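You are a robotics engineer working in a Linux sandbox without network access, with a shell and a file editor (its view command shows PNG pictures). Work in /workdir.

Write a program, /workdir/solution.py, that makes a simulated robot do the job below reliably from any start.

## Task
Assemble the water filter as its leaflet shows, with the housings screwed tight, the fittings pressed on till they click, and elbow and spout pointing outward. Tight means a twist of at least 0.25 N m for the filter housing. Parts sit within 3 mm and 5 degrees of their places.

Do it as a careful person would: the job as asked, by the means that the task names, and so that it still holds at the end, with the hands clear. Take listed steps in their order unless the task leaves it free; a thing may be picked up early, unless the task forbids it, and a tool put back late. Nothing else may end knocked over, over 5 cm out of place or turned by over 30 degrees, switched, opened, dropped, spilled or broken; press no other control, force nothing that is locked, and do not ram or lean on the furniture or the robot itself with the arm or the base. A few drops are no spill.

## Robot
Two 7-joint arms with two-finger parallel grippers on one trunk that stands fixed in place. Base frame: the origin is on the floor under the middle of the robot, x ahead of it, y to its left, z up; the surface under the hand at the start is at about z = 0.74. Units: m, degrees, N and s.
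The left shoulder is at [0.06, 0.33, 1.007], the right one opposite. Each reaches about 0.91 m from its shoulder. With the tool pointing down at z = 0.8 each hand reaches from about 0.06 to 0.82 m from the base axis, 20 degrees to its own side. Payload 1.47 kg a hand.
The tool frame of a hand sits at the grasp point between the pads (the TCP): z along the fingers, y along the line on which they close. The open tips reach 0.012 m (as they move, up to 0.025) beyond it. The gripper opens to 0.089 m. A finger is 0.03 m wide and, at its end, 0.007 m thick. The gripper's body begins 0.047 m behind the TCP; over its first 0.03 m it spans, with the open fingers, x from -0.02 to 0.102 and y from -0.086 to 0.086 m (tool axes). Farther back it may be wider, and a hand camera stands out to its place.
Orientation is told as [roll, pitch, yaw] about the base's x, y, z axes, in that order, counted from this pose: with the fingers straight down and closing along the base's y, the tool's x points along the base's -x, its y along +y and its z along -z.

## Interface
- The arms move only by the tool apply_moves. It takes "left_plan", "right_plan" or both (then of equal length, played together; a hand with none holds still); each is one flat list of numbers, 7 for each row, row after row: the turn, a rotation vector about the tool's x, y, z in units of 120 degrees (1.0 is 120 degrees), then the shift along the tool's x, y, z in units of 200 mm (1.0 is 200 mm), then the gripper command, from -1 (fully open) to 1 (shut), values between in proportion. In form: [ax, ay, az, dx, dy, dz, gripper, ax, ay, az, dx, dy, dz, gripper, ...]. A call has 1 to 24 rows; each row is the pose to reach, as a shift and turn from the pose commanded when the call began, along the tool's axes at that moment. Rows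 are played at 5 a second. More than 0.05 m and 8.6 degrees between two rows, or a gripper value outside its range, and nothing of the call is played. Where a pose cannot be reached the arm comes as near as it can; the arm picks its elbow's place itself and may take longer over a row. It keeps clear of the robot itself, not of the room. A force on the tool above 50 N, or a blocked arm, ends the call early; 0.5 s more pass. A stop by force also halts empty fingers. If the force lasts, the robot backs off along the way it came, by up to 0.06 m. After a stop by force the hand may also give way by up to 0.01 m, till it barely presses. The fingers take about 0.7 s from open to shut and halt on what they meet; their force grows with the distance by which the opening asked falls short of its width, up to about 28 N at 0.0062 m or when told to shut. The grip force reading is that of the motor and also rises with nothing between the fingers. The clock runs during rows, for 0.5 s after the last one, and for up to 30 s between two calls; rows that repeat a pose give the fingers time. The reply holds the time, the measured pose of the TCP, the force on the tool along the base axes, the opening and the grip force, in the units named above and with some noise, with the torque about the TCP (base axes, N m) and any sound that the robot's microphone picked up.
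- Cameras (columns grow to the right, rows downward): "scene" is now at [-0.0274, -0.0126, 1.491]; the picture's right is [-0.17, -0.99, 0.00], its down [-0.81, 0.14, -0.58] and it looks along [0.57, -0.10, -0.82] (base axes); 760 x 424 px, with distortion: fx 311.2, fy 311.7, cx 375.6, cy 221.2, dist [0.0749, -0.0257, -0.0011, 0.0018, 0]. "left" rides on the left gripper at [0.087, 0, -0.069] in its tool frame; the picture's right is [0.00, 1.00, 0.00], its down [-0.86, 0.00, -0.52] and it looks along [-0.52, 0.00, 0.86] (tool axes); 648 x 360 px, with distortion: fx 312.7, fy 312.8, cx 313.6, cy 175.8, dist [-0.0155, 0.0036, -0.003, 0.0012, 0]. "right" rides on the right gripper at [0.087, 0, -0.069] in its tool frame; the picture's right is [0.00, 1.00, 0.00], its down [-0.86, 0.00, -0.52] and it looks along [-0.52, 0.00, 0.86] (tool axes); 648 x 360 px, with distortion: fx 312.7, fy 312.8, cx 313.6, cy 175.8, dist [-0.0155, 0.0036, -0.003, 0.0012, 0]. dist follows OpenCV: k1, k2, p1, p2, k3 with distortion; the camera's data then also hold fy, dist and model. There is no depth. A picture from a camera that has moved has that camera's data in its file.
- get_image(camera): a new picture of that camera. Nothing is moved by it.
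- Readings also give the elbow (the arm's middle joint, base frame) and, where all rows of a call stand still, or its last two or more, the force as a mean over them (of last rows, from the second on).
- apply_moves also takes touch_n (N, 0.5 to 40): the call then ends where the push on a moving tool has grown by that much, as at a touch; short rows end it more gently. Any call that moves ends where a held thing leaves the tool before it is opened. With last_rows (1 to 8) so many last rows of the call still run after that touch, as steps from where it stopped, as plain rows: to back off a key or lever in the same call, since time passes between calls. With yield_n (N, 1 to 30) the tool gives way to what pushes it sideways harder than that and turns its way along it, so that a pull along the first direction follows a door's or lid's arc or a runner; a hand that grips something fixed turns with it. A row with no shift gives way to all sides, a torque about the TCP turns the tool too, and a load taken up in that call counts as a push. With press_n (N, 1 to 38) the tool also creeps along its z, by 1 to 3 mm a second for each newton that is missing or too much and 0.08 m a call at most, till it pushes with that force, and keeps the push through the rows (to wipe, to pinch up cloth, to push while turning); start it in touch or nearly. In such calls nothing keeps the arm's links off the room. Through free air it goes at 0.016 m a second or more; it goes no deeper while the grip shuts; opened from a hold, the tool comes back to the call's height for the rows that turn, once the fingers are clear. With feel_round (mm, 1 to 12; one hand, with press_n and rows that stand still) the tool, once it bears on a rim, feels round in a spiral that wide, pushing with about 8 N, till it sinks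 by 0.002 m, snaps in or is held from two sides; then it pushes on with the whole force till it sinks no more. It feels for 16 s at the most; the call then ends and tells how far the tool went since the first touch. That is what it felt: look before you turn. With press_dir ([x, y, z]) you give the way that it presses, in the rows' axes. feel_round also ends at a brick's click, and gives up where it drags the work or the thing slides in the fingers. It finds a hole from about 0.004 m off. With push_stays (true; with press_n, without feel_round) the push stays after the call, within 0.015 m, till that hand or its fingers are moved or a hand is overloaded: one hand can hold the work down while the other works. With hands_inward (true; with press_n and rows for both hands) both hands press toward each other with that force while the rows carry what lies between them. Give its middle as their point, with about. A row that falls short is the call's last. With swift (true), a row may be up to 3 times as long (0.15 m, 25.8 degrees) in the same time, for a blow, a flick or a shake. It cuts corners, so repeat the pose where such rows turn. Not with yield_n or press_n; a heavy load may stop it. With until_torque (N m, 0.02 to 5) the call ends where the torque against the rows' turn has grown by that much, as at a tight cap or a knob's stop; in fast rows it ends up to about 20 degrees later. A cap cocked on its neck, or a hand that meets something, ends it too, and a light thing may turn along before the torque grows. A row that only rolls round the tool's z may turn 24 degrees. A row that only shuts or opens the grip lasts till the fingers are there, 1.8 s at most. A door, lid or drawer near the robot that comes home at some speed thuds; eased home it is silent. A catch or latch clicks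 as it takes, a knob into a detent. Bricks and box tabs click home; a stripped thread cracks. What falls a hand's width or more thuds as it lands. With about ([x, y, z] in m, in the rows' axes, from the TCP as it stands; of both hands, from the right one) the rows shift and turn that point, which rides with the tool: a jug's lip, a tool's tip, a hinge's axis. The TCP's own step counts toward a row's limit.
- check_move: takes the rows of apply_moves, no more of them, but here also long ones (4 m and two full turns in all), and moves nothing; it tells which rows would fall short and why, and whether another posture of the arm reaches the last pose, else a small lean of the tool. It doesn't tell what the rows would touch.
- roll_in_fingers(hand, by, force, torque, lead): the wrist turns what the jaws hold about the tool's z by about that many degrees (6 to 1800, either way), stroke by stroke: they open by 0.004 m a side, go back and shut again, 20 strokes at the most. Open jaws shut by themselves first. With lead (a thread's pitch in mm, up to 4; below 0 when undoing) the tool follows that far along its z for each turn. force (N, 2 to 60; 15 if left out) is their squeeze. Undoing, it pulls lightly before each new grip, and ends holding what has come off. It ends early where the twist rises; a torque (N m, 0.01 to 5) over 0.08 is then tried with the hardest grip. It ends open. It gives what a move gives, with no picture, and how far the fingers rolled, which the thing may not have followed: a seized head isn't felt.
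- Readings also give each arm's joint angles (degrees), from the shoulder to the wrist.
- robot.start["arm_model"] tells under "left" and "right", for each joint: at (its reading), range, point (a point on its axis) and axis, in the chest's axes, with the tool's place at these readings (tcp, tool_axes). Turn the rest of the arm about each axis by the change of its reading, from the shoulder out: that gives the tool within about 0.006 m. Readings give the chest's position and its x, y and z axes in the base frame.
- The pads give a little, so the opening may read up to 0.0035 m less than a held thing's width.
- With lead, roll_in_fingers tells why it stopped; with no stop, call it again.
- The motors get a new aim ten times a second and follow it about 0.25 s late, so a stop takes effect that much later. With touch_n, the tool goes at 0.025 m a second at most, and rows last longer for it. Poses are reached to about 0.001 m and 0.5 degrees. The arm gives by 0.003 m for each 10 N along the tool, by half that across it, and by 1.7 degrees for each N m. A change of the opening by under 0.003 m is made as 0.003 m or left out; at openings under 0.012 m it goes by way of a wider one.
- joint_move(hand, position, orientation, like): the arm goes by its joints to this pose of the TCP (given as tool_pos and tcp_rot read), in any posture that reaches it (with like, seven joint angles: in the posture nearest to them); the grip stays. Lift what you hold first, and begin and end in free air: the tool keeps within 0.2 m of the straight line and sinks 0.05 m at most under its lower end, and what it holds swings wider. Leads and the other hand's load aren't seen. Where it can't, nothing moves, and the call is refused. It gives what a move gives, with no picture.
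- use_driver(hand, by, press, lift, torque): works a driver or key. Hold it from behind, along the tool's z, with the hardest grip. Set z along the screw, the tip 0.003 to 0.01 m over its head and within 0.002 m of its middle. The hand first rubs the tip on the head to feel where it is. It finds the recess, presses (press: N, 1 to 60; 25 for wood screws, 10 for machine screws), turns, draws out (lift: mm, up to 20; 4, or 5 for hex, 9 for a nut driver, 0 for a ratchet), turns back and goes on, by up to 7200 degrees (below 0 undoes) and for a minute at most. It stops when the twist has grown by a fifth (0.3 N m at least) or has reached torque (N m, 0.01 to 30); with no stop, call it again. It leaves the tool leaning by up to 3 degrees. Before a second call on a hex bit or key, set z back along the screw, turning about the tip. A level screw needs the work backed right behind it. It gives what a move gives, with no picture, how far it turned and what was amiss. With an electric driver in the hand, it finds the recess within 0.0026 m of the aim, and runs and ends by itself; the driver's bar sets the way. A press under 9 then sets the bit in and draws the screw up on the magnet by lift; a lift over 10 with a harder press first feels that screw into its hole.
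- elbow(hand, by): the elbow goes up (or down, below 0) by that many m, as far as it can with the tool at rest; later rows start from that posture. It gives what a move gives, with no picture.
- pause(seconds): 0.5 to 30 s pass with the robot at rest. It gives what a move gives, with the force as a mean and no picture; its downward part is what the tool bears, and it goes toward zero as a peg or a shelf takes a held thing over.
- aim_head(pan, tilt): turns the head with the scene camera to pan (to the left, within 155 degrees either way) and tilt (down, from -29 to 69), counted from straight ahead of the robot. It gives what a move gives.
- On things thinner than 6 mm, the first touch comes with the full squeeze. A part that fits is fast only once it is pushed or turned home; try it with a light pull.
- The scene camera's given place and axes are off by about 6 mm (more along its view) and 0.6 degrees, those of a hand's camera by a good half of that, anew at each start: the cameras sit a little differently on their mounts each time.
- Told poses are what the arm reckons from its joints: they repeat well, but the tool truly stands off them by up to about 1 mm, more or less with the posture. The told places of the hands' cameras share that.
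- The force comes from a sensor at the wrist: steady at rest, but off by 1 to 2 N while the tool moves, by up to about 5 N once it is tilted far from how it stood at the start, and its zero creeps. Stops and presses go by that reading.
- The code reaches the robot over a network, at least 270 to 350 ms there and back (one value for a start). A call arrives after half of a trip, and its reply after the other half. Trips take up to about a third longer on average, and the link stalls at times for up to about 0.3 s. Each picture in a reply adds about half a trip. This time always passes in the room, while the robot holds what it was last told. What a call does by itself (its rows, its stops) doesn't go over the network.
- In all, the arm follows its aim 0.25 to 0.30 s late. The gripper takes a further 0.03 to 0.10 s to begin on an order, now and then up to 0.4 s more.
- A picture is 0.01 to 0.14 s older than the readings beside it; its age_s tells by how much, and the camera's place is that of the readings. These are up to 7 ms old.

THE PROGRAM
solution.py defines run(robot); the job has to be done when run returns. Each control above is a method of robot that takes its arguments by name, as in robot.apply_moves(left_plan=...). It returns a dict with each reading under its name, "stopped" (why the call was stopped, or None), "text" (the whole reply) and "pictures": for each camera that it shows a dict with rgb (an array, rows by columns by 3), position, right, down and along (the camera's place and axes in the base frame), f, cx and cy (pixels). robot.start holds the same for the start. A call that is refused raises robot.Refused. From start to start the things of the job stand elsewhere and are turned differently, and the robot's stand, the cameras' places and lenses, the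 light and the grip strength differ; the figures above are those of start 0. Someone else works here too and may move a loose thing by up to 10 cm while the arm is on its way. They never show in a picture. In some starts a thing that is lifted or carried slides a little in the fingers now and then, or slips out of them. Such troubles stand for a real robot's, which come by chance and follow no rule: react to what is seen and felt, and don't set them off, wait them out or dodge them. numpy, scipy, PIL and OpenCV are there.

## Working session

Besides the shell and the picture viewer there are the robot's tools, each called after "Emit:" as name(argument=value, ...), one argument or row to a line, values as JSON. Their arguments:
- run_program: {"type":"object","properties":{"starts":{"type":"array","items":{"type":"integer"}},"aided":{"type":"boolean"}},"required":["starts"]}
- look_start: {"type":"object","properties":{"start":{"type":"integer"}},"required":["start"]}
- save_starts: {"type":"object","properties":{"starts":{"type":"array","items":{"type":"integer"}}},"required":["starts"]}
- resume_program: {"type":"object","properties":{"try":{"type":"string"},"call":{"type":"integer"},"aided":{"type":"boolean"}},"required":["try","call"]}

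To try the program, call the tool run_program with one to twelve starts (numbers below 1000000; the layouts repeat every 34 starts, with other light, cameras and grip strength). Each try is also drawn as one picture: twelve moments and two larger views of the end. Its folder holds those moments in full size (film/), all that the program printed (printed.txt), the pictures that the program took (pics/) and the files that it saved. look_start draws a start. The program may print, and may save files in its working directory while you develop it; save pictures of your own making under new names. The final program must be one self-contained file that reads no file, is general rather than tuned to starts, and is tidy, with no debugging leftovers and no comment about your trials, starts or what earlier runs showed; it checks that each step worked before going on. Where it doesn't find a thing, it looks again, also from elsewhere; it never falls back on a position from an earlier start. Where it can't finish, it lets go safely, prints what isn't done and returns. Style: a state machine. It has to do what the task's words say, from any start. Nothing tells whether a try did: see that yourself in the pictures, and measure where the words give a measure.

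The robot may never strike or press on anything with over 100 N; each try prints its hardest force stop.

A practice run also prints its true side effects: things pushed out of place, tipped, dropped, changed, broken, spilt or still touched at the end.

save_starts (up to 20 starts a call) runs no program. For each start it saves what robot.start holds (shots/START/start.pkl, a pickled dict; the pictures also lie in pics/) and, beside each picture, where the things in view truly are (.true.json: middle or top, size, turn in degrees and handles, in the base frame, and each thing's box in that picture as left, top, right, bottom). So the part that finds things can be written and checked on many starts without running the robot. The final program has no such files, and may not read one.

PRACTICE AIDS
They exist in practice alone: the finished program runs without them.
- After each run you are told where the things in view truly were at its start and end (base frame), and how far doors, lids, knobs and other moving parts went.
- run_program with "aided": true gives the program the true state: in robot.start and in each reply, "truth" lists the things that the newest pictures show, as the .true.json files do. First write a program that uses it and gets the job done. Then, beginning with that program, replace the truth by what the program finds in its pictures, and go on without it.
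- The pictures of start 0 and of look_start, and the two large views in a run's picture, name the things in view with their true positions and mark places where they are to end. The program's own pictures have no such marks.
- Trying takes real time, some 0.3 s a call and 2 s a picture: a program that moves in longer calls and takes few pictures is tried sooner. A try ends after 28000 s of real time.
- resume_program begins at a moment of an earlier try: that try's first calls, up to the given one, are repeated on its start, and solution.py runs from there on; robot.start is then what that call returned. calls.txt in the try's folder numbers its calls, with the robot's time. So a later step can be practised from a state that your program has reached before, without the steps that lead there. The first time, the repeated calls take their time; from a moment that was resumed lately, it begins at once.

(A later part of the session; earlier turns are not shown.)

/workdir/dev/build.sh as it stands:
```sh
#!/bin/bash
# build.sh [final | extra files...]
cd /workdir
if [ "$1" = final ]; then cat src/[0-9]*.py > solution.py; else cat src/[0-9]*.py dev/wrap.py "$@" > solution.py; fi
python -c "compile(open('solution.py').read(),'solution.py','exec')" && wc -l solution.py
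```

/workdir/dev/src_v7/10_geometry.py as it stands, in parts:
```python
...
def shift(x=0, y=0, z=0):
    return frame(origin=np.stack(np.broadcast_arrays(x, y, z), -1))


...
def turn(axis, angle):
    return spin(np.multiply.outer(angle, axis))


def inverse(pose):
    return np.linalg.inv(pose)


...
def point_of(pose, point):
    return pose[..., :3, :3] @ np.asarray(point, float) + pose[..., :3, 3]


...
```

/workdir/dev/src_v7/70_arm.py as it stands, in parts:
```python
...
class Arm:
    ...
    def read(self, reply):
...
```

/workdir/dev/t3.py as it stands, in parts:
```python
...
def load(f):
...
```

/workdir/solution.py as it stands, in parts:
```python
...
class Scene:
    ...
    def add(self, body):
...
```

```bash
cd /workdir && cat src/80_job.py | tail -n +301; cat dev/wrap.py
```

```text
            width = arm.width
            arm.set_opening(plan.grasp.opening)
            self.misses[body] += 1
            if self.misses[body] > 1:
                self.lose(body)
            raise Mishap(f"the fingers closed to {width:.0f} mm on the {body.kind}")
        offset = (inverse(arm.pose) @ plan.pick.tool)[:3, 3] * (1, 0, 1)
        self.as_taken = self.in_hand = frame(origin=offset) @ inverse(plan.grasp.tool)
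        self.way_out = raised(arm.pose, Planner(self.scene, arm).lift_for(body))
        self.scene.held, self.tries = body, 0
        if not arm.feel(self.way_out, 20):
            self.scene.held, self.way_out = None, backed(plan.pick.tool, HOVER)
            arm.feel(plan.pick.tool, 5)
            arm.set_opening(plan.grasp.opening)
            raise Mishap(f"the {body.kind} does not lift freely")
        self.mind_grip()
        self.foreman.barred.pop()
        return self.carry

    def carry(self):
        self.travel(self.task.arm, self.task.plan.place.joints)
        self.mind_grip()
        return self.align

    def sight(self, on_base):
        """Looks how the part lies in the hand and where its goal, given on the base, really is."""
        arm, task = self.arm, self.task
        view = arm.look()
        self.mind_grip()
        in_hand, has_slid = self.scene.sight_held(view, arm.pose, self.as_taken)
        if in_hand is not None:
            self.in_hand, self.as_taken = in_hand, in_hand if has_slid else self.as_taken
        task.body.pose = arm.pose @ self.in_hand
        if task.step:
            task.goal = self.see_base(view, task.step, task.body) @ on_base
            if in_hand is None:
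                raise Mishap(f"the {task.body.kind} is not seen in the fingers as it was taken")

    def align(self):
        """Lowers the part stop by stop, and by sight brings it exactly over its goal.  A housing
        that bears on the tip of the plug has its closed end down."""
        arm, task = self.arm, self.task
        self.way_out = arm.pose
        on_base = task.step and inverse(self.scene.base.pose) @ task.goal
        for number, height in enumerate(task.stops):
            if number and not arm.feel(self.tool_at(height), 5):
                if task.body.kind == "housing" and self.height() > PLUG_TIP:
                    self.as_taken = self.in_hand = self.in_hand @ END_FOR_END
                raise Mishap(f"the {task.body.kind} met something over its seat")
            for _ in range(3):
                self.sight(on_base)
                if not within(self.tool_at(height), arm.pose, 14, 10):
                    raise Mishap(f"the {task.body.kind} has shifted in the fingers")
                settled = within(self.tool_at(height), arm.pose, 2.5, 2)
                arm.move(self.tool_at(height))
                if settled:
                    break
        arm.rest()
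        self.idle_force, arm.clicked = arm.force, False
        return self.insert

    def insert(self):
        """Lowers the part until it bears, and feels for the way in if that is too soon."""
        arm, task = self.arm, self.task
        if arm.feel(self.tool_at(-3), 4, 1.6 if task.step else 5):
            arm.feel(self.tool_at(-9 if task.step else -25), 4)
        caught = 9 if task.body.kind in FITTINGS else task.slack + 4
        if task.step and self.height() > caught:
            arm.push_down(10, 4, feel_round=4 + 2 * min(self.tries, 2))
        self.mind_grip()
        if task.step and not -6 < self.height() < caught:
            raise Mishap(f"the {task.body.kind} stops {self.height():.0f} mm over its place")
        return self.press if task.step and task.body.kind in FITTINGS else self.release

    def press(self):
        """Presses a fitting on until it clicks.  With no click heard, a light pull tells."""
        arm = self.arm
        for force in (18, 26, 34):
            if not arm.clicked:
                arm.push_down(force, 10)
        if not arm.clicked:
            arm.unload(self.idle_force)
            if arm.feel(raised(arm.pose, 6), 5):
                raise Mishap(f"the {self.task.body.kind} did not click on")
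        self.secured.add(self.task.body)
        return self.release

    def release(self):
        """Lets go and draws back."""
        arm, task = self.arm, self.task
        arm.unload(self.idle_force)
        self.scene.held, task.body.pose = None, task.goal
        task.body.freedom = FLAT if abs(task.goal[2, 2]) > 0.99 else FREE
        if task.step:
            self.note_seated(task.step, task.body)
        arm.set_opening(round(max(task.plan.grasp.width, arm.width) + LET_GO))
        self.way_out = backed(arm.pose, HOVER)
        arm.move(self.way_out)
        return self.decide if task.step and task.body.kind == "housing" else self.check

    def tamp(self):
        """Frees a ring that is caught on its collar.  One finger presses its high side onto the
        rim and wipes it off; then both go down beside the collar."""
        arm, task = self.task.arm, self.task
        self.travel(arm, task.plan.place.joints, TAMP_OPENING)
        on_base, self.way_out, self.views = inverse(self.scene.base.pose) @ task.plan.place.tool, arm.pose, []
        tool = self.see_base(arm.look(), task.step) @ on_base
        start = tool @ shift(y=TAMP_DRAG * np.sign(tool[:3, 1] @ task.body.pose[:3, 2]))
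        arm.move(raised(start, 28))
        arm.feel(raised(start, 9), 2.5, 1.6)
        arm.follow(blend(arm.pose, raised(tool, arm.pose[2, 3] - tool[2, 3] - 0.5), np.linspace(0, 1, 7)[1:]))
        arm.feel(tool, 9, 1.6)
        arm.move(raised(tool, HOVER))
        self.note_seated(task.step, task.body)
        return self.check

    def check(self):
        """Looks whether the part has stayed where it was put.  A ring often catches on its collar."""
        task, view = self.task, self.arm.look()
        self.way_out = None
        if task.step:
            self.see_base(view, task.step, task.body)
        body, goal, centre = task.body, task.body.pose, task.body.centre
        if task.step and body.kind == "ring":
            seen = self.scene.confirm(body, view, FREE / 2, RING_CAUGHT)
        else:
            seen = self.scene.confirm(body, view, FREE if task.step else body.freedom * (1, 1, 0.25, 0.3, 0.3, 1))
        stayed = norm(body.centre - centre) < (4 if task.step else 10) and angle_between(body.pose[:3, 2], goal[:3, 2]) < 8
        if seen and not stayed and body.kind == "ring":
            self.scene.unmount(body)
        elif body not in self.secured and not (seen and stayed):
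            self.lose(body)
            raise Mishap(f"the {body.kind} is not seen where it was put")
        elif task.step:
            self.note_seated(task.step, body)
        return self.decide

    # ---- Screwing a housing tight

    def straddle(self):
        """Brings the open fingers down on both sides of a housing's band."""
        step = next(filter(self.is_seated, self.open_steps()))
        housing, self.views = self.seated[step], []
        strokes, arm = min(((Planner(self.scene, arm).best_strokes(housing), arm) for arm in self.arms
                            if span(arm, housing.centre) < 860), key=lambda pair: pair[0].cost, default=(NO_MOVE, None))
        if not np.isfinite(strokes.cost):
            return self.give_up
        grip = frame(origin=-housing.pose[:3, 3]) @ strokes.tool
        self.travel(arm, arm.chain.descend(backed(strokes.tool, 40)[None], strokes.joints)[0][0], SCREW_OPENING)
        self.see_base(arm.look(), step)
        self.screwing = Screwing(step, frame(origin=housing.pose[:3, 3]), grip, strokes.angle)
        tool = self.screwing.foot @ grip
        self.way_out = backed(tool, 40)
        arm.move(self.way_out)
        if not arm.feel(tool, 5) and not within(arm.pose, tool, 3, 3):
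            raise Mishap("the hand met something on its way to the housing")
        return self.stroke

    def seize(self):
        """Shuts the fingers on the housing's band."""
        self.screwing.strokes += 1
        self.arm.set_opening(0)
        trouble = ("is not between the fingers" if abs(self.arm.width - 56) > 3.5 else
                   "turns without getting tight" if self.screwing.turned > 2400 or self.screwing.strokes > 100 else None)
        if trouble:
            self.arm.set_opening(SCREW_OPENING)
            self.lose(self.seated[self.screwing.step])
            raise Mishap(f"the housing {trouble}")

    def wind(self, angles, **options):
        """Turns the gripped housing clockwise down its thread.  False if it was stopped."""
        arm, screwing, before = self.arm, self.screwing, self.arm.pose
        room = max(0, screwing.foot[2, 3] - TABLE - screwing.step.seat[2, 3] + THREAD_DEPTH)
        way = shift(z=-np.minimum(THREAD_PITCH * angles / 360, room)) @ turn(Z, -angles)
        unhindered = arm.follow(screwing.foot @ way @ inverse(screwing.foot) @ before, **options)
        motion = arm.pose @ inverse(before)
        angle = 90 - heading(motion @ turn(Z, 90))
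        band = point_of(motion @ screwing.foot, (0, 0, 105))
        screwing.foot = shift(*band[:2], screwing.foot[2, 3] - min(THREAD_PITCH * angle / 360, room))
        screwing.turned += angle
        return unhindered

    def turn_back(self):
        """Opens the fingers and takes them round to the start of a stroke."""
        arm, screwing = self.arm, self.screwing
        arm.set_opening(SCREW_OPENING)
        angle = 90 - heading(arm.pose @ inverse(screwing.grip) @ turn(Z, 90))
        arm.follow(screwing.foot @ turn(Z, np.linspace(-angle, 0, 2 + int(abs(angle) / 8))[1:]) @ screwing.grip)

    def stroke(self):
        """Turns the housing by one stroke of the wrist, or until it resists."""
        self.seize()
        unhindered = self.wind(np.arange(7.5, self.screwing.stroke + 1, 7.5), until_torque=SNUG)
        self.turn_back()
        return self.stroke if unhindered else self.tighten

    def tighten(self):
        """Turns the housing on in small steps, and reads the twist after each with the hand at rest."""
        arm, screwing, twists = self.arm, self.screwing, [0.0]
        arm.rest()
        idle = arm.twist_about(screwing.foot[:3, 3])
        self.seize()
        while twists[-1] < TIGHT and len(twists) < 16:
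            self.wind(np.full(2, 2.0))
            twists.append(arm.twist_about(screwing.foot[:3, 3]) - idle)
        if max(twists) > TIGHT_ENOUGH and twists[-1] > SNUG:
            return self.withdraw
        self.turn_back()
        return self.tighten if twists[-1] > SNUG else self.stroke

    def withdraw(self):
        """Lets go of a tight housing and notes where the base has come to stand."""
        arm, step = self.arm, self.screwing.step
        self.secured.add(self.seated[step])
        self.note_seated(step, self.seated[step], THREAD_DEPTH)
        arm.set_opening(SCREW_OPENING)
        self.way_out = backed(arm.pose, 40)
        arm.move(self.way_out)
        self.see_base(arm.look(), step)
        return self.decide

    # ---- Trouble, and the end

    def recover(self):
        """Gets the hand into free air after a mishap, and notes if it has lost its part."""
        arm, held = self.arm, self.scene and self.scene.held
        arm.rest(1.5)
        if held and arm.width < EMPTY_WIDTH:
            self.scene.held, held.pose = None, arm.pose @ self.in_hand
            self.lose(held)
            self.scene.hints[held.kind] = [np.r_[held.centre[:2], TABLE + 30]]
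        elif not held and arm.opening == 0 and arm.width > EMPTY_WIDTH:
            arm.set_opening(min(FULL_OPENING, round(arm.width + LET_GO)))
        if self.way_out is not None:
            way_out, self.way_out = self.way_out, None
            arm.move(way_out)
        return self.decide if self.scene else self.survey

    def lay_down(self):
        """Lowers the held part gently just where it is, and lets go."""
        arm, held = self.task.arm, self.scene.held
        arm.feel(raised(arm.pose, TABLE - arm.pose[2, 3]), 4)
        arm.set_opening(min(FULL_OPENING, round(arm.width + LET_GO)))
        self.scene.held, held.pose, self.way_out = None, arm.pose @ self.in_hand, backed(arm.pose, HOVER)
        self.lose(held)
        arm.move(self.way_out)
        return self.decide

    def give_up(self):
        return self.lay_down if self.scene.held else self.finish

    def finish(self):
        """Takes both hands clear of the work."""
        for arm in (self.arm, self.arm.other):
            if np.abs(arm.joints - arm.parked).max() > 25:
                self.travel(arm, arm.parked)

    def report(self):
        undone = [f"{step.kind} (stage {step.stage})" for step in STEPS if not self.is_done(step)]
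        print("Not done: " + ", ".join(undone) if undone else "The filter is assembled.")


def run(robot):
    job = Job(robot)
    job.run(job.survey)


# ======== development wrapper (not part of the final program) ========
import pickle, time, io, os, sys, traceback, base64, zlib
np.set_printoptions(precision=1, suppress=True, linewidth=200)
DEV = dict(calls=0, t=0.0, log=[], snaps=[], pics=0, truth=None, notes=[])
T0 = time.time()
class Spy:
    def __init__(s, robot): s.r = robot; s.start = robot.start; s.Refused = robot.Refused; s.note('start', {}, robot.start)
    def note(s, n, kw, r):
        DEV['t'] = r.get('time_s', DEV['t'])
        if r.get('truth') is not None and n == 'get_image': DEV['truth'] = r['truth']
        q = dict(r)
        if q.get('pictures'): q['pictures'] = {k: dict(p, rgb=cv2.imencode('.png', np.ascontiguousarray(p['rgb']), [cv2.IMWRITE_PNG_COMPRESSION, 1])[1]) for k, p in q['pictures'].items() if k != 'scene'}
        DEV['log'].append((n, kw, q))
        extra = [l[:150] for l in r.get('text', '').split('\n') if n not in ('get_image', 'start') and not l.startswith(('left_', 'right_', 'chest', 'head', 'time', 'left joints', 'right joints', 'stops so', 'truth', 'hardest'))]
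        if extra: print('     !', DEV['calls'], n, {k: v for k, v in kw.items() if 'plan' not in k and k not in ('like', 'position', 'orientation', 'press_dir')}, [e.split('; the commanded')[0] for e in extra])
    def __getattr__(s, n):
        f = getattr(s.r, n)
        def g(**kw):
            try: r = f(**kw)
            except s.Refused as e:
                DEV['log'].append((n, kw, str(e))); print('     ! REFUSED', n, e); raise
            DEV['calls'] += 1; s.note(n, kw, r); return r
        return g
class _P(pickle.Pickler):
    def persistent_id(s, o):
        if isinstance(o, Spy): return ('robot',)
        if isinstance(o, View): return ('view', o.number, o.side, o.opening, o.camera, o.nudge)
        if isinstance(o, Step): return ('step', STEPS.index(o))
        if isinstance(o, Body): return None
        if isinstance(o, np.ndarray) and o.size > 200:
            for k, v in SKINS.items():
                if o is v: return ('skin', k)
            if o.shape == (360, 648): return ('none',)
        if isinstance(o, list):
            for k, v in SHAPES.items():
                if o is v: return ('shape', k)
        if isinstance(o, type) and o.__module__ == Job.__module__ and o.__name__ in globals(): return ('class', o.__name__)
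def snap(job):
    b = io.BytesIO(); _P(b, 2).dump(job); return b.getvalue()
def unsnap(data, robot, log=None):
    class U(pickle.Unpickler):
        def persistent_load(s, p):
            if p[0] == 'robot': return robot
            if p[0] == 'view': return ('VIEW',) + tuple(p[1:])
            if p[0] == 'step': return STEPS[p[1]]
            if p[0] == 'skin': return SKINS[p[1]]
            if p[0] == 'shape': return SHAPES[p[1]]
            if p[0] == 'class': return globals()[p[1]]
    job = U(io.BytesIO(data)).load()
    pics = job.lenses
    for arm in job.arms: arm.camera.maps = Camera(dict(pics[arm.side], rgb=np.zeros((360, 648, 3), np.uint8))).maps
    views, job.views = job.views, []
    if log is not None:
        for _, number, side, opening, camera, *nudge in views:
            p = dict(log[number][2]['pictures'][side]); p['rgb'] = cv2.imdecode(p['rgb'], 1)
            v = View(camera, p, opening); v.number, v.side, v.nudge = number, side, (nudge or [np.eye(4)])[0]
            if camera.wood is not None: v.weigh_colours()
            job.views.append(v)
    return job
def _patch(owner, name):
    def deco(w):
        old = getattr(owner, name) if owner else globals()[name]
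        @functools.wraps(old)
        def new(*a, **k): return w(old, *a, **k)
        setattr(owner, name, new) if owner else globals().__setitem__(name, new)
    return deco
@_patch(Arm, 'look')
def _(old, arm):
    v = old(arm); v.number, v.side = len(DEV['log']) - 1, arm.side; return v
def _state(name):
    @_patch(Job, name)
    def _(old, job):
        DEV['snaps'].append((name, DEV['calls'], len(DEV['log']), snap(job))); t = time.process_time()
        a, k = job.arm, job.task
        if name in ('reach', 'carry') and (name == 'reach' or k.plan.pick is None):
            print('== %s %s %s cost %.1f lean %s/%.0f w%.0f at %s tilt %.0f' % (k.arm.side, k.body.kind, 'step %d' % STEPS.index(k.step) if k.step else 'ASIDE %s tilt %.0f' % (k.goal[:3, 3], tilt(k.goal)), k.plan.cost,
                  '%.0f' % (180 - tilt(k.plan.pick.tool)) if k.plan.pick else '-', 180 - tilt(k.plan.place.tool), k.plan.grasp.width, k.body.centre, tilt(k.body.pose)))
        extra = ''
        if name == 'decide' and job.scene.all_of('base') and job.open_steps() and job.open_steps()[0].stage > globals().get('LAST_STAGE', 9): return job.finish
        if name == 'decide' and (DEV['t'] > globals().get('CAP', 2600) or time.time() - T0 > globals().get('REAL_CAP', 3300)): DEV['notes'].append('CAP'); return job.finish
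        if name == 'decide' and 'ON_DECIDE' in globals(): ON_DECIDE(job)
        if name == 'withdraw': extra = 'turned %.0f' % job.screwing.turned; DEV['notes'].append('T%.0f/%.2f' % (job.screwing.turned, a.torque[2]))
        if name in ('lay_down', 'give_up'): DEV['notes'].append(name)
        if name in ('press', 'release'): extra = 'height %.1f F %s' % (job.height(), a.force - job.idle_force)
        if name in ('carry', 'release'): extra += ' w %.1f' % a.width
        if name in ('hunt', 'give_up'): extra = 'missing %s' % job.scene.missing()
        print('%6.0f s call %d snap %d %s %s' % (DEV['t'], DEV['calls'], len(DEV['snaps']) - 1, name, extra))
        try: return old(job)
        finally:
            if time.process_time() - t > 6: print('     cpu %.0f s' % (time.process_time() - t))
for _n in 'survey hunt inspect decide replan reach grasp carry align insert press release tamp check straddle stroke tighten withdraw recover lay_down give_up finish'.split(): _state(_n)
LAST = dict(support=0, match=0)
@_patch(None, 'fit_edges')
def _(old, body, *a, **k):
    before, c = body.pose, body.centre; s = old(body, *a, **k); LAST.setdefault('all', []).append(s); LAST.update(support=s, before=before, after=body.pose, shift=body.centre - c); return s
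@_patch(None, 'sighting')
def _(old, *a, **k):
    o = old(*a, **k); LAST['match'] = o.match; return o
def _true(body):
    names = {'base': 'base', 'knob': 'knob', 'gauge': 'gauge'}
    c = [t for t in DEV['truth'] or [] if body.kind in t['name'] and 'centre' in t and not (body.kind != 'plug' and 'plug' in t['name'])]
    if not c: return ''
    t = min(c, key=lambda t: norm(1000 * np.array(t['centre']) - body.centre))
    return 'truth-est %s tilt %s/%.0f' % (1000 * np.array(t['centre']) - body.centre, t['tilt'], tilt(body.pose))
@_patch(Scene, 'confirm')
def _(old, scene, body, view, *a):
    LAST['all'] = []; before, c = body.pose, body.centre; r = old(scene, body, view, *a)
    print('     confirm', body.kind, r, 'sup %.2f match %.2f' % (max(LAST['all']), LAST['match']), body.centre - c, rotation_vector(body.pose @ inverse(before)), _true(body)); return r
@_patch(Scene, 'sight_base')
def _(old, scene, view, seat, *but):
    LAST['support'] = -1; r = old(scene, view, seat, *but)
    if LAST['support'] < 0: print('     base not in view'); return r
    print('     base sup %.2f' % LAST['support'], ((LAST['after'] - LAST['before']) @ seat)[:3, 3], np.round(rotation_vector(LAST['after'] @ inverse(LAST['before'])), 2).tolist(), _true(scene.base)); return r
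@_patch(Scene, 'sight_held')
def _(old, scene, view, tool, in_hand):
    LAST['all'] = []; r = old(scene, view, tool, in_hand); m = scene.held.middle
    print('     held sup', ' '.join('%.2f' % x for x in LAST['all']), 'SLID' if r[1] else '', *(['NONE'] if r[0] is None else [point_of(r[0], m) - point_of(in_hand, m), rotation_vector(r[0] @ inverse(in_hand)), _true(scene.held.at(tool @ r[0]))]), 'log', view.number); return r
@_patch(Scene, 'find')
def _(old, scene, kind, views):
    r = old(scene, kind, views)
    if not r or DEV['snaps'][-1][0] != 'survey': print('     find', kind, r, scene.bodies[-1].centre if r else np.ravel(scene.hints[kind]).astype(int), 'sup %.2f match %.2f' % (LAST['support'], LAST['match']), _true(scene.bodies[-1]) if r else '')
    return r
@_patch(Arm, 'follow')
def _(old, arm, poses, **o):
    p = arm.pose; r = old(arm, poses, **o)
    if 'until_torque' in o or 'press_n' in o or DEV['snaps'][-1][0] == 'tighten': print('     %s' % {k: v for k, v in o.items() if k != 'press_dir'}, 'turned %.0f' % (90 - heading(arm.pose @ inverse(p) @ turn(Z, 90))), 'moved', arm.pose[:3, 3] - p[:3, 3], 'F', arm.force, 'Tz %.2f' % arm.torque[2], 'w %.1f' % arm.width)
    return r
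@_patch(Planner, 'route')
def _(old, planner, goal, spheres, room, loaded):
    r = old(planner, goal, spheres, room, loaded)
    if r is None or len(r) > 1: print('     route room', room, None if r is None else len(r))
    return r
SEATS = {'sealing ring': [(x, 32, 778) for x in (-87, 0, 87)], 'sediment cartridge': [(-87, 32, 826)], 'carbon cartridge': [(0, 32, 826)], 'resin cartridge': [(87, 32, 826)],
         'cartridge plug': [(x, 32, 879) for x in (-87, 0, 87)], 'filter housing': [(x, 32, 843) for x in (-87, 0, 87)], 'pressure gauge': [(-40, -50, 793)], 'flow knob': [(35, -50, 788)], 'inlet elbow': [(-117, -50, 792)]}
def verdict(truth):
    base = [t for t in truth or [] if t['name'] == 'filter base']
    if not base: return 'no truth'
    B = shift(*(1000 * np.array(base[0]['centre'][:2])), 0) @ turn(Z, base[0]['yaw']); out = []
    for name, seats in SEATS.items():
        P = [(point_of(inverse(B), 1000 * np.array(t['centre'])), t) for t in truth if t['name'] == name]
        for s in seats:
            d, t = min(((norm(p - s), t) for p, t in P), key=lambda x: x[0], default=(999, None))
            if d > 2.6 or min(t['tilt'], 180 - t['tilt']) > 3: out.append('%s %.0f' % (name.split()[0 if 'cartridge' in name[4:] else 1], d))
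            elif 'elbow' in name: out.append('(elbow yaw %.0f)' % wrapped(t['yaw'] - base[0]['yaw'] - 180))
    return ' '.join(out)
def run(robot):
    t0 = time.time(); spy = Spy(robot); real_out, sys.stdout = sys.stdout, open('trace.txt', 'w', buffering=1); end = ''
    try:
        if 'RESUME' in globals():
            name, data = RESUME; job = unsnap(zlib.decompress(base64.b64decode(data)), spy); DEV['calls'] = RESUME_CALL
            for arm in job.arms:
                if arm.side + '_tcp_rot' in robot.start: arm.read(robot.start)
        else:
            name, job = 'survey', Job(spy)
            job.lenses = {k: {a: b for a, b in p.items() if a != 'rgb'} for k, p in robot.start['pictures'].items()}
            for v, a in zip(job.views, job.arms): v.number, v.side = 0, a.side
        if 'TWEAK' in globals(): TWEAK(job)
        job.run(getattr(job, name))
        if robot.start.get('truth') is not None and 'LAST_STAGE' not in globals():
            end = verdict(robot.get_image(camera='scene').get('truth'))
    except Exception: traceback.print_exc(file=sys.stdout); end = 'CRASH ' + traceback.format_exc()[-300:]
    finally:
        print('VERDICT', end, DEV['notes']); sys.stdout.close(); sys.stdout = real_out; lines = open('trace.txt').read().split('\n')
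        pickle.dump(DEV, open('dev.pkl', 'wb'))
        print('%d mishaps;' % sum(l.startswith('While') for l in lines), [l[:40] for l in lines if l.startswith(('Not done', 'The filter'))], end, 'real %.0f s, sim %.0f s' % (time.time() - t0, DEV['t']))
```

```bash
cd /workdir && ls runs/027_start100/ runs/027_start100/film | head -40; cat dev/lg.py; cat src/70_arm.py
```

```text
runs/027_start100/:
calls.txt
dev.pkl
film
film.png
pics
printed.txt
solution.py
trace.txt

runs/027_start100/film:
00_0s.png
01_37s.png
02_119s.png
03_181s.png
04_300s.png
05_417s.png
06_648s.png
07_897s.png
08_1109s.png
09_1305s.png
10_1627s.png
11_1721s.png
# helpers to look into a run's dev.pkl
exec(open('/workdir/dev/load.py').read())
_w=open('/workdir/dev/wrap.py').read()
exec(_w[:_w.index('def _patch')])
class FakeRobot:
    class Refused(Exception): pass
    def __init__(s,start): s.start=start
def rundir(r): return sorted(glob.glob('/workdir/runs/*%s*'%r))[-1]
def getrun(r): return pickle.load(open(rundir(r)+'/dev.pkl','rb'))
def callmap(D):
    out=[];c=0
    for i,(n,kw,q) in enumerate(D['log']):
        if isinstance(q,dict) and n!='start': c+=1
        out.append(c)
    return out
def show(D,a,b,side=None):
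    last="right"
    cm=callmap(D)
    for i,(n,kw,q) in enumerate(D['log']):
        if a<=cm[i]<=b:
            if not isinstance(q,dict): print(cm[i],n,'REFUSED',q); continue
            s=side or kw.get('hand') or kw.get('camera') or ('left' if 'left_plan' in kw else 'right' if 'right_plan' in kw else last); last=s
            if n=='get_image': print(cm[i],'image log',i); continue
            rows=np.reshape(kw[s+'_plan'],(-1,7)) if s+'_plan' in kw else None
            print(cm[i],n[:5],'%.0fs'%q['time_s'],s[0],'' if rows is None else '%dr d%s g%.2f'%(len(rows),rows[-1,3:6]*200,rows[-1,6]),{k:v for k,v in kw.items() if k in('touch_n','press_n','until_torque')} or '',np.array(q[s+'_tool_pos'])*1000,np.array(q[s+'_tcp_rot']),'F',np.array(q[s+'_contact_force']),'w%.1f gf%.0f'%(1000*q[s+'_grip_width'],q[s+'_grasp_force']),(q.get('stopped') or '')[-30:])
def pic(D,i):
    p=list(D['log'][i][2]['pictures'].values())[0]; return cv2.imdecode(p['rgb'],1)
def picat(D,c):
    cm=callmap(D); return [i for i in range(len(cm)) if cm[i]>=c and D['log'][i][0]=='get_image'][0]
def job_at(D,k,views=False):
    return unsnap(D['snaps'][k][3],FakeRobot(D['log'][0][2]),D['log'] if views else None)
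def view_at(D,job,i):
    side,p=list(D['log'][i][2]['pictures'].items())[0]; p=dict(p,rgb=cv2.imdecode(p['rgb'],1)); arm=[a for a in job.arms if a.side==side][0]
    q=D['log'][i-1][2]; v=View(arm.camera,p,1000*q[side+'_grip_width']); v.weigh_colours(); return v


# --------------------------------------------------------------------------------------------
# Driving the robot
# --------------------------------------------------------------------------------------------

class Mishap(Exception):
    """Something did not go as planned."""


def difference(a, b):
    """The distance and the angle between two poses."""
    return norm(a[:3, 3] - b[:3, 3]), norm(rotation_vector(a @ inverse(b)))


def within(a, b, distance, angle):
    return np.all(np.less(difference(a, b), (distance, angle)))


class Arm:
    """One arm with its gripper and its camera, and their latest readings."""

    def __init__(self, robot, side):
        self.robot, self.side, self.sign, self.other = robot, side, 1 if side == "left" else -1, None
        self.chain, self.camera = Chain(robot.start, side), Camera(robot.start["pictures"][side])
        self.parked = self.posture(shift(270, self.sign * 370, 1130) @ turn(Z, -self.sign * 70) @ TOOL_DOWN)
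        self.opening, self.clicked = FULL_OPENING, False
        self.read(robot.start)

    def posture(self, tool):
        return self.chain.solve(tool[None])[0][0]

    def read(self, reply):
        def reading(name):
            return np.array(reply.get(f"{self.side}_{name}", reply[f"{self.side}_contact_force"]), float)

        rotation = Rotation.from_euler("xyz", reading("tcp_rot"), degrees=True).as_matrix()
        self.pose = frame(rotation, 1000 * reading("tool_pos")) @ TOOL_DOWN
        self.joints, self.width = reading("joint angles"), 1000 * float(reading("grip_width"))
        self.force, self.torque = reading("mean force"), reading("wrist_torque")
        self.stopped = reply.get("stopped")
        self.clicked |= any(line.startswith("heard") and ("snap" in line or "click" in line)
                            for line in reply.get("text", "").splitlines())

    def call(self, control, **arguments):
        """Runs a control of the robot.  A stop that was not asked for is a mishap."""
        self.read(getattr(self.robot, control)(**arguments))
        if self.stopped and any(sign in self.stopped for sign in ("left the tool", "blocked", "its limit")):
            raise Mishap(self.stopped.split(": ")[-1].split(";")[0])

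    def rest(self, seconds=0.5):
        self.call("pause", seconds=seconds)

    def look(self):
        self.rest()
        view = View(self.camera, self.robot.get_image(camera=self.side)["pictures"][self.side], self.width)
        if self.camera.wood is not None:
            view.weigh_colours()
        return view

    def follow(self, poses, **options):
        """Plays rows through some tool poses.  False if it was stopped on the way."""
        origin = self.pose
        for first in range(0, len(poses), 24):
            steps = inverse(origin) @ np.array(poses[first:first + 24])
            grip = np.full(len(steps), np.clip(1 - 2 * self.opening / FULL_OPENING, -1, 1))
            rows = np.c_[rotation_vector(steps) / 120, steps[:, :3, 3] / 200, grip]
            self.call("apply_moves", **{f"{self.side}_plan": rows.ravel().tolist()}, **options)
            if self.stopped:
                return False
            origin = origin @ steps[-1]
        return True

    def move(self, goal):
        count = int(1 + np.max(np.divide(difference(goal, self.pose), (15, 5))))
        self.follow(blend(self.pose, goal, np.arange(1, count + 1) / count))

    def feel(self, goal, force, pace=5.0):
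        """Goes straight to a pose and slows down before it.  False if it met something first."""
        length = max(difference(goal, self.pose)[0], 0.1)
        left = np.r_[np.arange(0, 8, 1.6), np.arange(8, length, pace)]
        return self.follow(blend(self.pose, goal, 1 - left[left < length][::-1] / length), touch_n=force)

    def push_down(self, force, rows, **options):
        self.follow([self.pose] * rows, press_n=force, press_dir=(-self.pose[2, :3]).tolist(), **options)

    def unload(self, idle_force):
        """Gives way until the hand bears no more than it does in free air."""
        for _ in range(3):
            if norm(self.force - idle_force) > 4:
                self.follow([frame(origin=0.3 * (self.force - idle_force)) @ self.pose] * 2)

    def twist_about(self, point):
        """The torque on the hand about the vertical through a point, in N m."""
        return self.torque[2] + np.cross(self.pose[:3, 3] - point, self.force)[2] / 1000

    def set_opening(self, opening):
        if opening != self.opening:
            self.opening = opening
            self.follow([self.pose])

    def way_to(self, joints):
        """The tool poses on the straight line of the joints to a posture."""
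        return self.chain.forward(np.linspace(self.joints, joints, 2 + int(np.abs(joints - self.joints).max() / 2)))[0][1:]

    def swing_to(self, joints):
        way = self.way_to(joints)
        orientation = Rotation.from_matrix((way[-1] @ TOOL_DOWN)[:3, :3]).as_euler("xyz", degrees=True)
        try:
            self.call("joint_move", hand=self.side, position=(way[-1, :3, 3] / 1000).tolist(),
                      orientation=orientation.tolist(), like=joints.tolist())
        except self.robot.Refused:
            self.follow(way)
```

View /workdir/runs/027_start100/film.png

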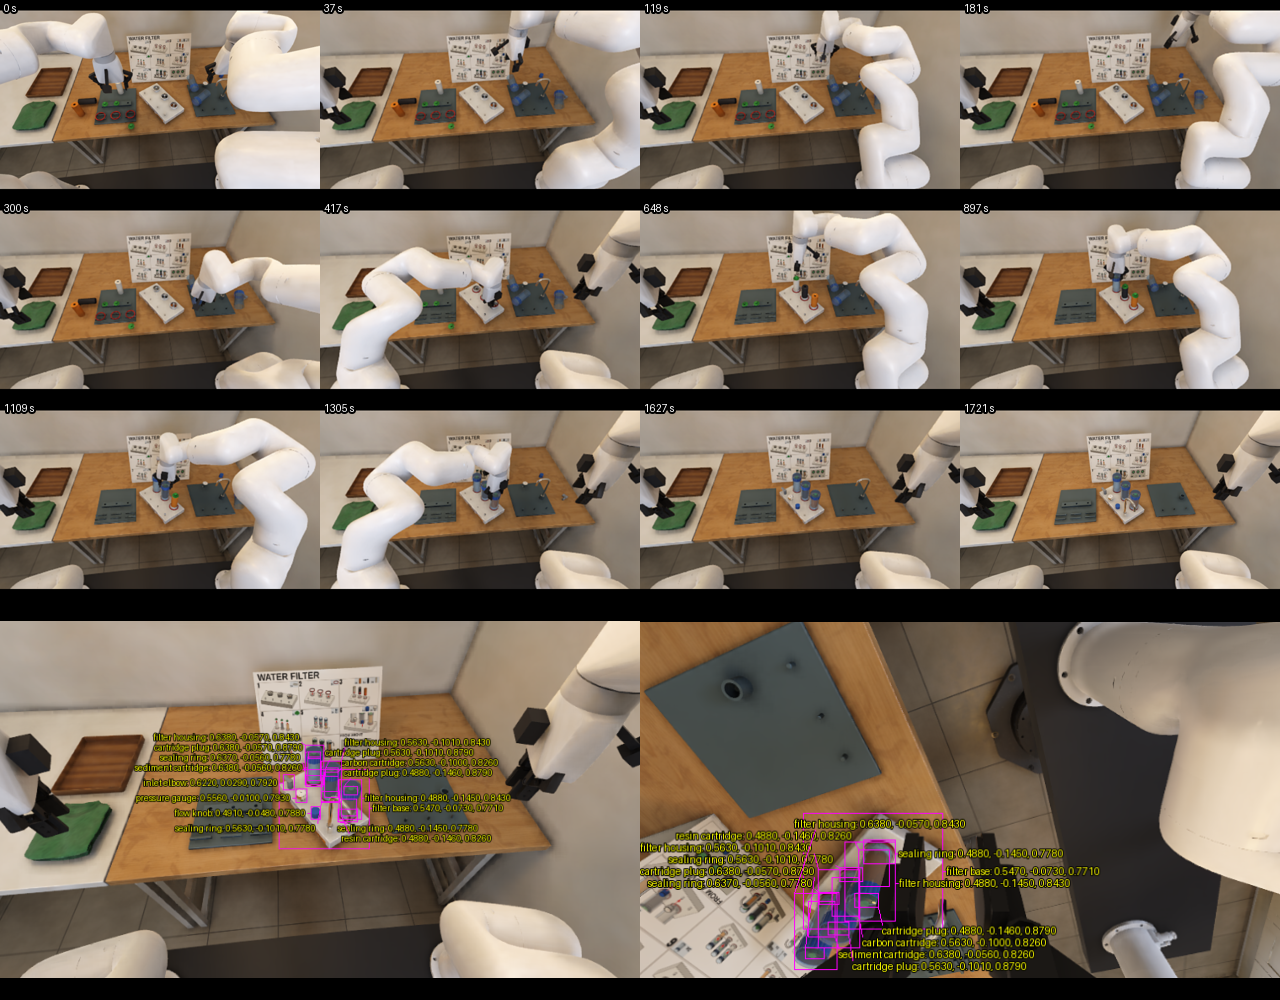

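```bash
cd /workdir && cat > /tmp/sp.py <<'E'
exec(open('/workdir/dev/lg.py').read())
for r in sorted(glob.glob('/workdir/runs/027_*')):
    D=pickle.load(open(r+'/dev.pkl','rb'))
    last=None
    for i,(n,kw,q) in enumerate(D['log']):
        if isinstance(q,dict) and q.get('truth'):
            sp=[t for t in q['truth'] if 'spout' in t['name']]; b=[t for t in q['truth'] if t['name']=='filter base']
            if sp: last=(i,len(D['log']),sp[0],b[0] if b else None)
    if last:
        i,n,s,b=last
        if b:
            B=shift(*(1000*np.array(b['centre'][:2])),0)@turn(Z,b['yaw'])
            print(r[-8:],i,n,point_of(inverse(B),1000*np.array(s['centre'])),s.get('yaw'),s.get('tilt'),b['yaw'])
        else: print(r[-8:],i,n,s)
    else: print(r,'none')
E
python /tmp/sp.py; grep -A8 "release height" runs/027_start100/trace.txt | tail -12
```

```text
start100 669 785 [183.9 311.8 836. ] 90.0 1 -149.0
start101 796 822 [141.9 -48.5 902. ] -90.0 1 -91.0
/workdir/runs/027_start102 none
/workdir/runs/027_start106 none
/workdir/runs/027_start107 none
start109 687 688 [139.2 -50.4 865. ] 173.0 0 173.0
/workdir/runs/027_start90 none
/workdir/runs/027_start92 none
_start93 748 780 [354.  -27.7 836. ] 90.0 1 -81.0
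_start96 696 743 [344.1 -61.  836. ] 90.0 1 -88.0
/workdir/runs/027_start97 none
_start98 606 711 [338.8 -70.1 836. ] 92.0 1 -74.0
  1615 s call 739 snap 205 decide 
     cpu 8 s
== right spout step 15 cost 1.0 lean 1/0 w12 at [ 550.7 -436.4  836.3] tilt 1
--
  1706 s call 775 snap 218 release height 1.1 F [-5.3 -3.5 25.2] w 12.0
  1714 s call 780 snap 219 check 
     base sup 0.72 [ 0.  -0.1  0.3] [0.02, 0.08, 0.05] truth-est [0.3 0.3 0. ] tilt 0/0
     confirm spout True sup 0.63 match 0.06 [-0.3 -1.1  0.5] [0.4 0.1 0.3] 
  1715 s call 782 snap 220 decide 
  1715 s call 782 snap 221 finish 
The filter is assembled.
VERDICT (elbow yaw 179) ['T1090/0.58', 'T1093/0.84', 'T1088/0.57']
```

```bash
cd /workdir && dev/build.sh final && python - <<'E'
import ast,re,collections
s=open('solution.py').read(); t=ast.parse(s)
names=collections.Counter(re.findall(r'[A-Za-z_][A-Za-z_0-9]*',s))
defs=set()
for n in ast.walk(t):
    if isinstance(n,(ast.FunctionDef,ast.ClassDef)): defs.add(n.name)
    if isinstance(n,ast.Name) and isinstance(n.ctx,ast.Store): defs.add(n.id)
    if isinstance(n,ast.Attribute) and isinstance(n.ctx,ast.Store): defs.add(n.attr)
    if isinstance(n,ast.alias): defs.add(n.asname or n.name)
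    if isinstance(n,ast.arg): defs.add(n.arg)
print('used once:',[d for d in defs if names[d]<2])
print([l for l in s.split('\n') if re.search(r'\b(print|open|pickle|truth|TODO|debug|trial|earlier run|start \d)',l)])
print(max(map(len,s.split('\n'))), sum(len(l)>120 for l in s.split('\n')))
E
```

```text
2533 solution.py
used once: ['__post_init__']
['def tip_depth(opening):', '    return np.sqrt(55 ** 2 - (opening / 2 - 9) ** 2) - 29.2', 'def finger_balls(opening):', '    inner, tip = opening / 2, tip_depth(opening)', 'def palm_balls(opening):', '    inner, tip = opening / 2, tip_depth(opening)', 'def hand_balls(opening):', '    return np.vstack([finger_balls(opening), palm_balls(opening)])', 'def finger_body(tool, opening):', '    tip = tip_depth(opening)', '    return Body("fingers", tool, [slab(33, thick, tip - back, tip - front, "black", shift(y=side * (opening + thick) / 2))', '    def __init__(self, camera, picture, opening):', '        self.camera, self.opening = camera, opening', '        self.fingers, self.nudge = finger_body(self.tool, opening), np.eye(4)', '    """Finds where a camera really sits on the hand, from where its views show the open fingers."""', '    edges = np.linspace(*FINGER_EDGES.swapaxes(0, 1), 10, axis=1) + (0, view.opening / 2, tip_depth(view.opening))', '        trials = offset + step * grid(*[np.arange(-count, count + 1)] * 3)', '        pixels = view.project(moved(view.tool, edges - trials[:, None, None]))', '        offset = trials[np.argmax(np.sum(outside - inside, (0, 1)))]', '        trials = nudged(poses[:, None], steps, point_of(poses, body.middle)[:, None])', '        lowest = moved(trials, np.vstack(list(points.values())))[..., 2].min(-1) - TABLE', '        scores = region_score(points, trials.reshape(-1, 4, 4), evidence).reshape(lowest.shape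)', '            scores -= np.abs(heading(trials)) > 35', '        poses, scores = trials[np.arange(len(poses)), scores.argmax(1)], scores.max(1)', '                trials = step + size * rng.normal(size=(300, 6)) * (np.arange(300) > 0)[:, None]', '                columns = np.clip(np.rint(2 * (trials @ slope[some].T + span)) + 1, 0, merit.shape[1] - 1).astype(int)', '                step = trials[np.argmax(merit[some, columns].mean(1) - 0.002 * np.sum((values + trials) ** 2, 1))]', '        kind, grip = self.held.kind, tool @ shift(z=tip_depth(view.opening) - 8)', '            trial = shape.at(grip @ turn(Y, swung) @ inverse(grip) @ shape.pose)', '            return fit_edges(trial, [view], [], spread + np.r_[0, 0, 0, loose], spans, grip, 12), inverse(tool) @ trial.pose', 'Grasp = namedtuple("Grasp", "tool width opening cost")  # the tool\'s pose in the frame of the part', '    return [Grasp(shift(y=18.4, z=1) @ turn(X, -lean) @ tool @ turn(Z, roll), 9, opening, cost + lean / 16)', '            for lean in (0, 8, 16) for roll in (0, 180) for opening, cost in ((18, 0), (15, 1))]', '        list of stations, each with stacks of tool poses and of openings; the first two and the', '        for tools, openings in stations[::-1]:', '                hands = np.array([hand_balls(opening) for opening in np.broadcast_to(openings, len(cost))[live]])', '    def rate_picks(self, body, tools, widths, openings, lift=LIFT):', '        cost, joints = self.rate([(backed(tools, HOVER), openings), (raised(tools, lift), widths), (raised(tools, lift / 2), widths),', '                                  (backed(tools, 35), openings), (backed(tools, 15), openings), (tools, widths), (tools, openings)], [body])', '                effort = self.rate_picks(body, tools, grasp.width, grasp.opening)[0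] + lean_cost(tools)', '            widths, openings = np.array([grasps[number][1:3] for number in numbers]).T', '            costs, joints = self.rate_picks(body, tools[numbers, sides], widths, openings, self.lift_for(body))', '        self.opening, self.clicked = FULL_OPENING, False', '            grip = np.full(len(steps), np.clip(1 - 2 * self.opening / FULL_OPENING, -1, 1))', '    def set_opening(self, opening):', '        if opening != self.opening:', '            self.opening = opening', '                print(f"While in \'{state.__name__}\': {mishap}")', '    def open_steps(self):', '    def travel(self, arm, joints, opening=None):', '        a new opening before they leave, or open to it when they are there."""', '        self.arm, self.way_out, opening = arm, None, opening or arm.opening', '        arm.set_opening(min(opening, arm.opening))', '        arm.set_opening(opening)', '        for step in self.open_steps():', '        steps = sorted(self.open_steps(), key=urgency, reverse=True)', '        self.travel(arm, plan.pick.joints, plan.grasp.opening)', '            arm.set_opening(plan.grasp.opening)', '            arm.set_opening(plan.grasp.opening)', '        """Brings the open fingers down on both sides of a housing\'s band."""', '        step = next(filter(self.is_seated, self.open_steps()))', '        elif not held and arm.opening == 0 and arm.width > EMPTY_WIDTH:', '        print("Not done: " + ", ".join(undone) if undone else "The filter is assembled.")']
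141 58
```

```bash
cd /workdir && sed -i 's/\btrials\b/guesses/g; s/\btrial\b/guess/g' src/*.py && grep -n "guess" src/*.py | cut -c1-170 && dev/build.sh final
```

```text
src/40_camera.py:136:        guesses = offset + step * grid(*[np.arange(-count, count + 1)] * 3)
src/40_camera.py:137:        pixels = view.project(moved(view.tool, edges - guesses[:, None, None]))
src/40_camera.py:140:        offset = guesses[np.argmax(np.sum(outside - inside, (0, 1)))]
src/50_sight.py:146:def guesses(body, spots, rng, count, known):
src/50_sight.py:181:        guesses = nudged(poses[:, None], steps, point_of(poses, body.middle)[:, None])
src/50_sight.py:182:        lowest = moved(guesses, np.vstack(list(points.values())))[..., 2].min(-1) - TABLE
src/50_sight.py:183:        scores = region_score(points, guesses.reshape(-1, 4, 4), evidence).reshape(lowest.shape)
src/50_sight.py:186:            scores -= np.abs(heading(guesses)) > 35
src/50_sight.py:187:        poses, scores = guesses[np.arange(len(poses)), scores.argmax(1)], scores.max(1)
src/50_sight.py:258:                guesses = step + size * rng.normal(size=(300, 6)) * (np.arange(300) > 0)[:, None]
src/50_sight.py:259:                columns = np.clip(np.rint(2 * (guesses @ slope[some].T + span)) + 1, 0, merit.shape[1] - 1).astype(int)
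src/50_sight.py:260:                step = guesses[np.argmax(merit[some, columns].mean(1) - 0.002 * np.sum((values + guesses) ** 2, 1))]
src/50_sight.py:368:    poses = guesses(body, grid(np.arange(table[0, 0], 1050, 10), np.arange(*table[:, 1], 10), [TABLE]), rng, 5000, known)
src/50_sight.py:384:        poses = guesses(shape, spots, rng, 1800, known)
src/55_scene.py:183:            guess = shape.at(grip @ turn(Y, swung) @ inverse(grip) @ shape.pose)
src/55_scene.py:184:            return fit_edges(guess, [view], [], spread + np.r_[0, 0, 0, loose], spans, grip, 12), inverse(tool) @ guess.pose
2533 solution.py
```

```bash
cd /workdir && cp dev/src_v7/*.py src/ && grep -c "candidate" src/*.py; sed -i 's/\btrials\b/variants/g; s/\btrial\b/variant/g' src/*.py && grep -n "variant" src/*.py | cut -c1-150 && dev/build.sh final
```

```text
src/00_head.py:0
src/10_geometry.py:0
src/20_shapes.py:0
src/30_kinematics.py:0
src/40_camera.py:0
src/50_sight.py:0
src/55_scene.py:0
src/60_grasps.py:0
src/65_planner.py:0
src/68_tasks.py:0
src/70_arm.py:0
src/80_job.py:0
src/40_camera.py:136:        variants = offset + step * grid(*[np.arange(-count, count + 1)] * 3)
src/40_camera.py:137:        pixels = view.project(moved(view.tool, edges - variants[:, None, None]))
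src/40_camera.py:140:        offset = variants[np.argmax(np.sum(outside - inside, (0, 1)))]
src/50_sight.py:181:        variants = nudged(poses[:, None], steps, point_of(poses, body.middle)[:, None])
src/50_sight.py:182:        lowest = moved(variants, np.vstack(list(points.values())))[..., 2].min(-1) - TABLE
src/50_sight.py:183:        scores = region_score(points, variants.reshape(-1, 4, 4), evidence).reshape(lowest.shape)
src/50_sight.py:186:            scores -= np.abs(heading(variants)) > 35
src/50_sight.py:187:        poses, scores = variants[np.arange(len(poses)), scores.argmax(1)], scores.max(1)
src/50_sight.py:258:                variants = step + size * rng.normal(size=(300, 6)) * (np.arange(300) > 0)[:, None]
src/50_sight.py:259:                columns = np.clip(np.rint(2 * (variants @ slope[some].T + span)) + 1, 0, merit.shape[1] - 1).astype(int)
src/50_sight.py:260:                step = variants[np.argmax(merit[some, columns].mean(1) - 0.002 * np.sum((values + variants) ** 2, 1))]
src/55_scene.py:183:            variant = shape.at(grip @ turn(Y, swung) @ inverse(grip) @ shape.pose)
src/55_scene.py:184:            return fit_edges(variant, [view], [], spread + np.r_[0, 0, 0, loose], spans, grip, 12), inverse(tool) @ variant.pose
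2533 solution.py
```

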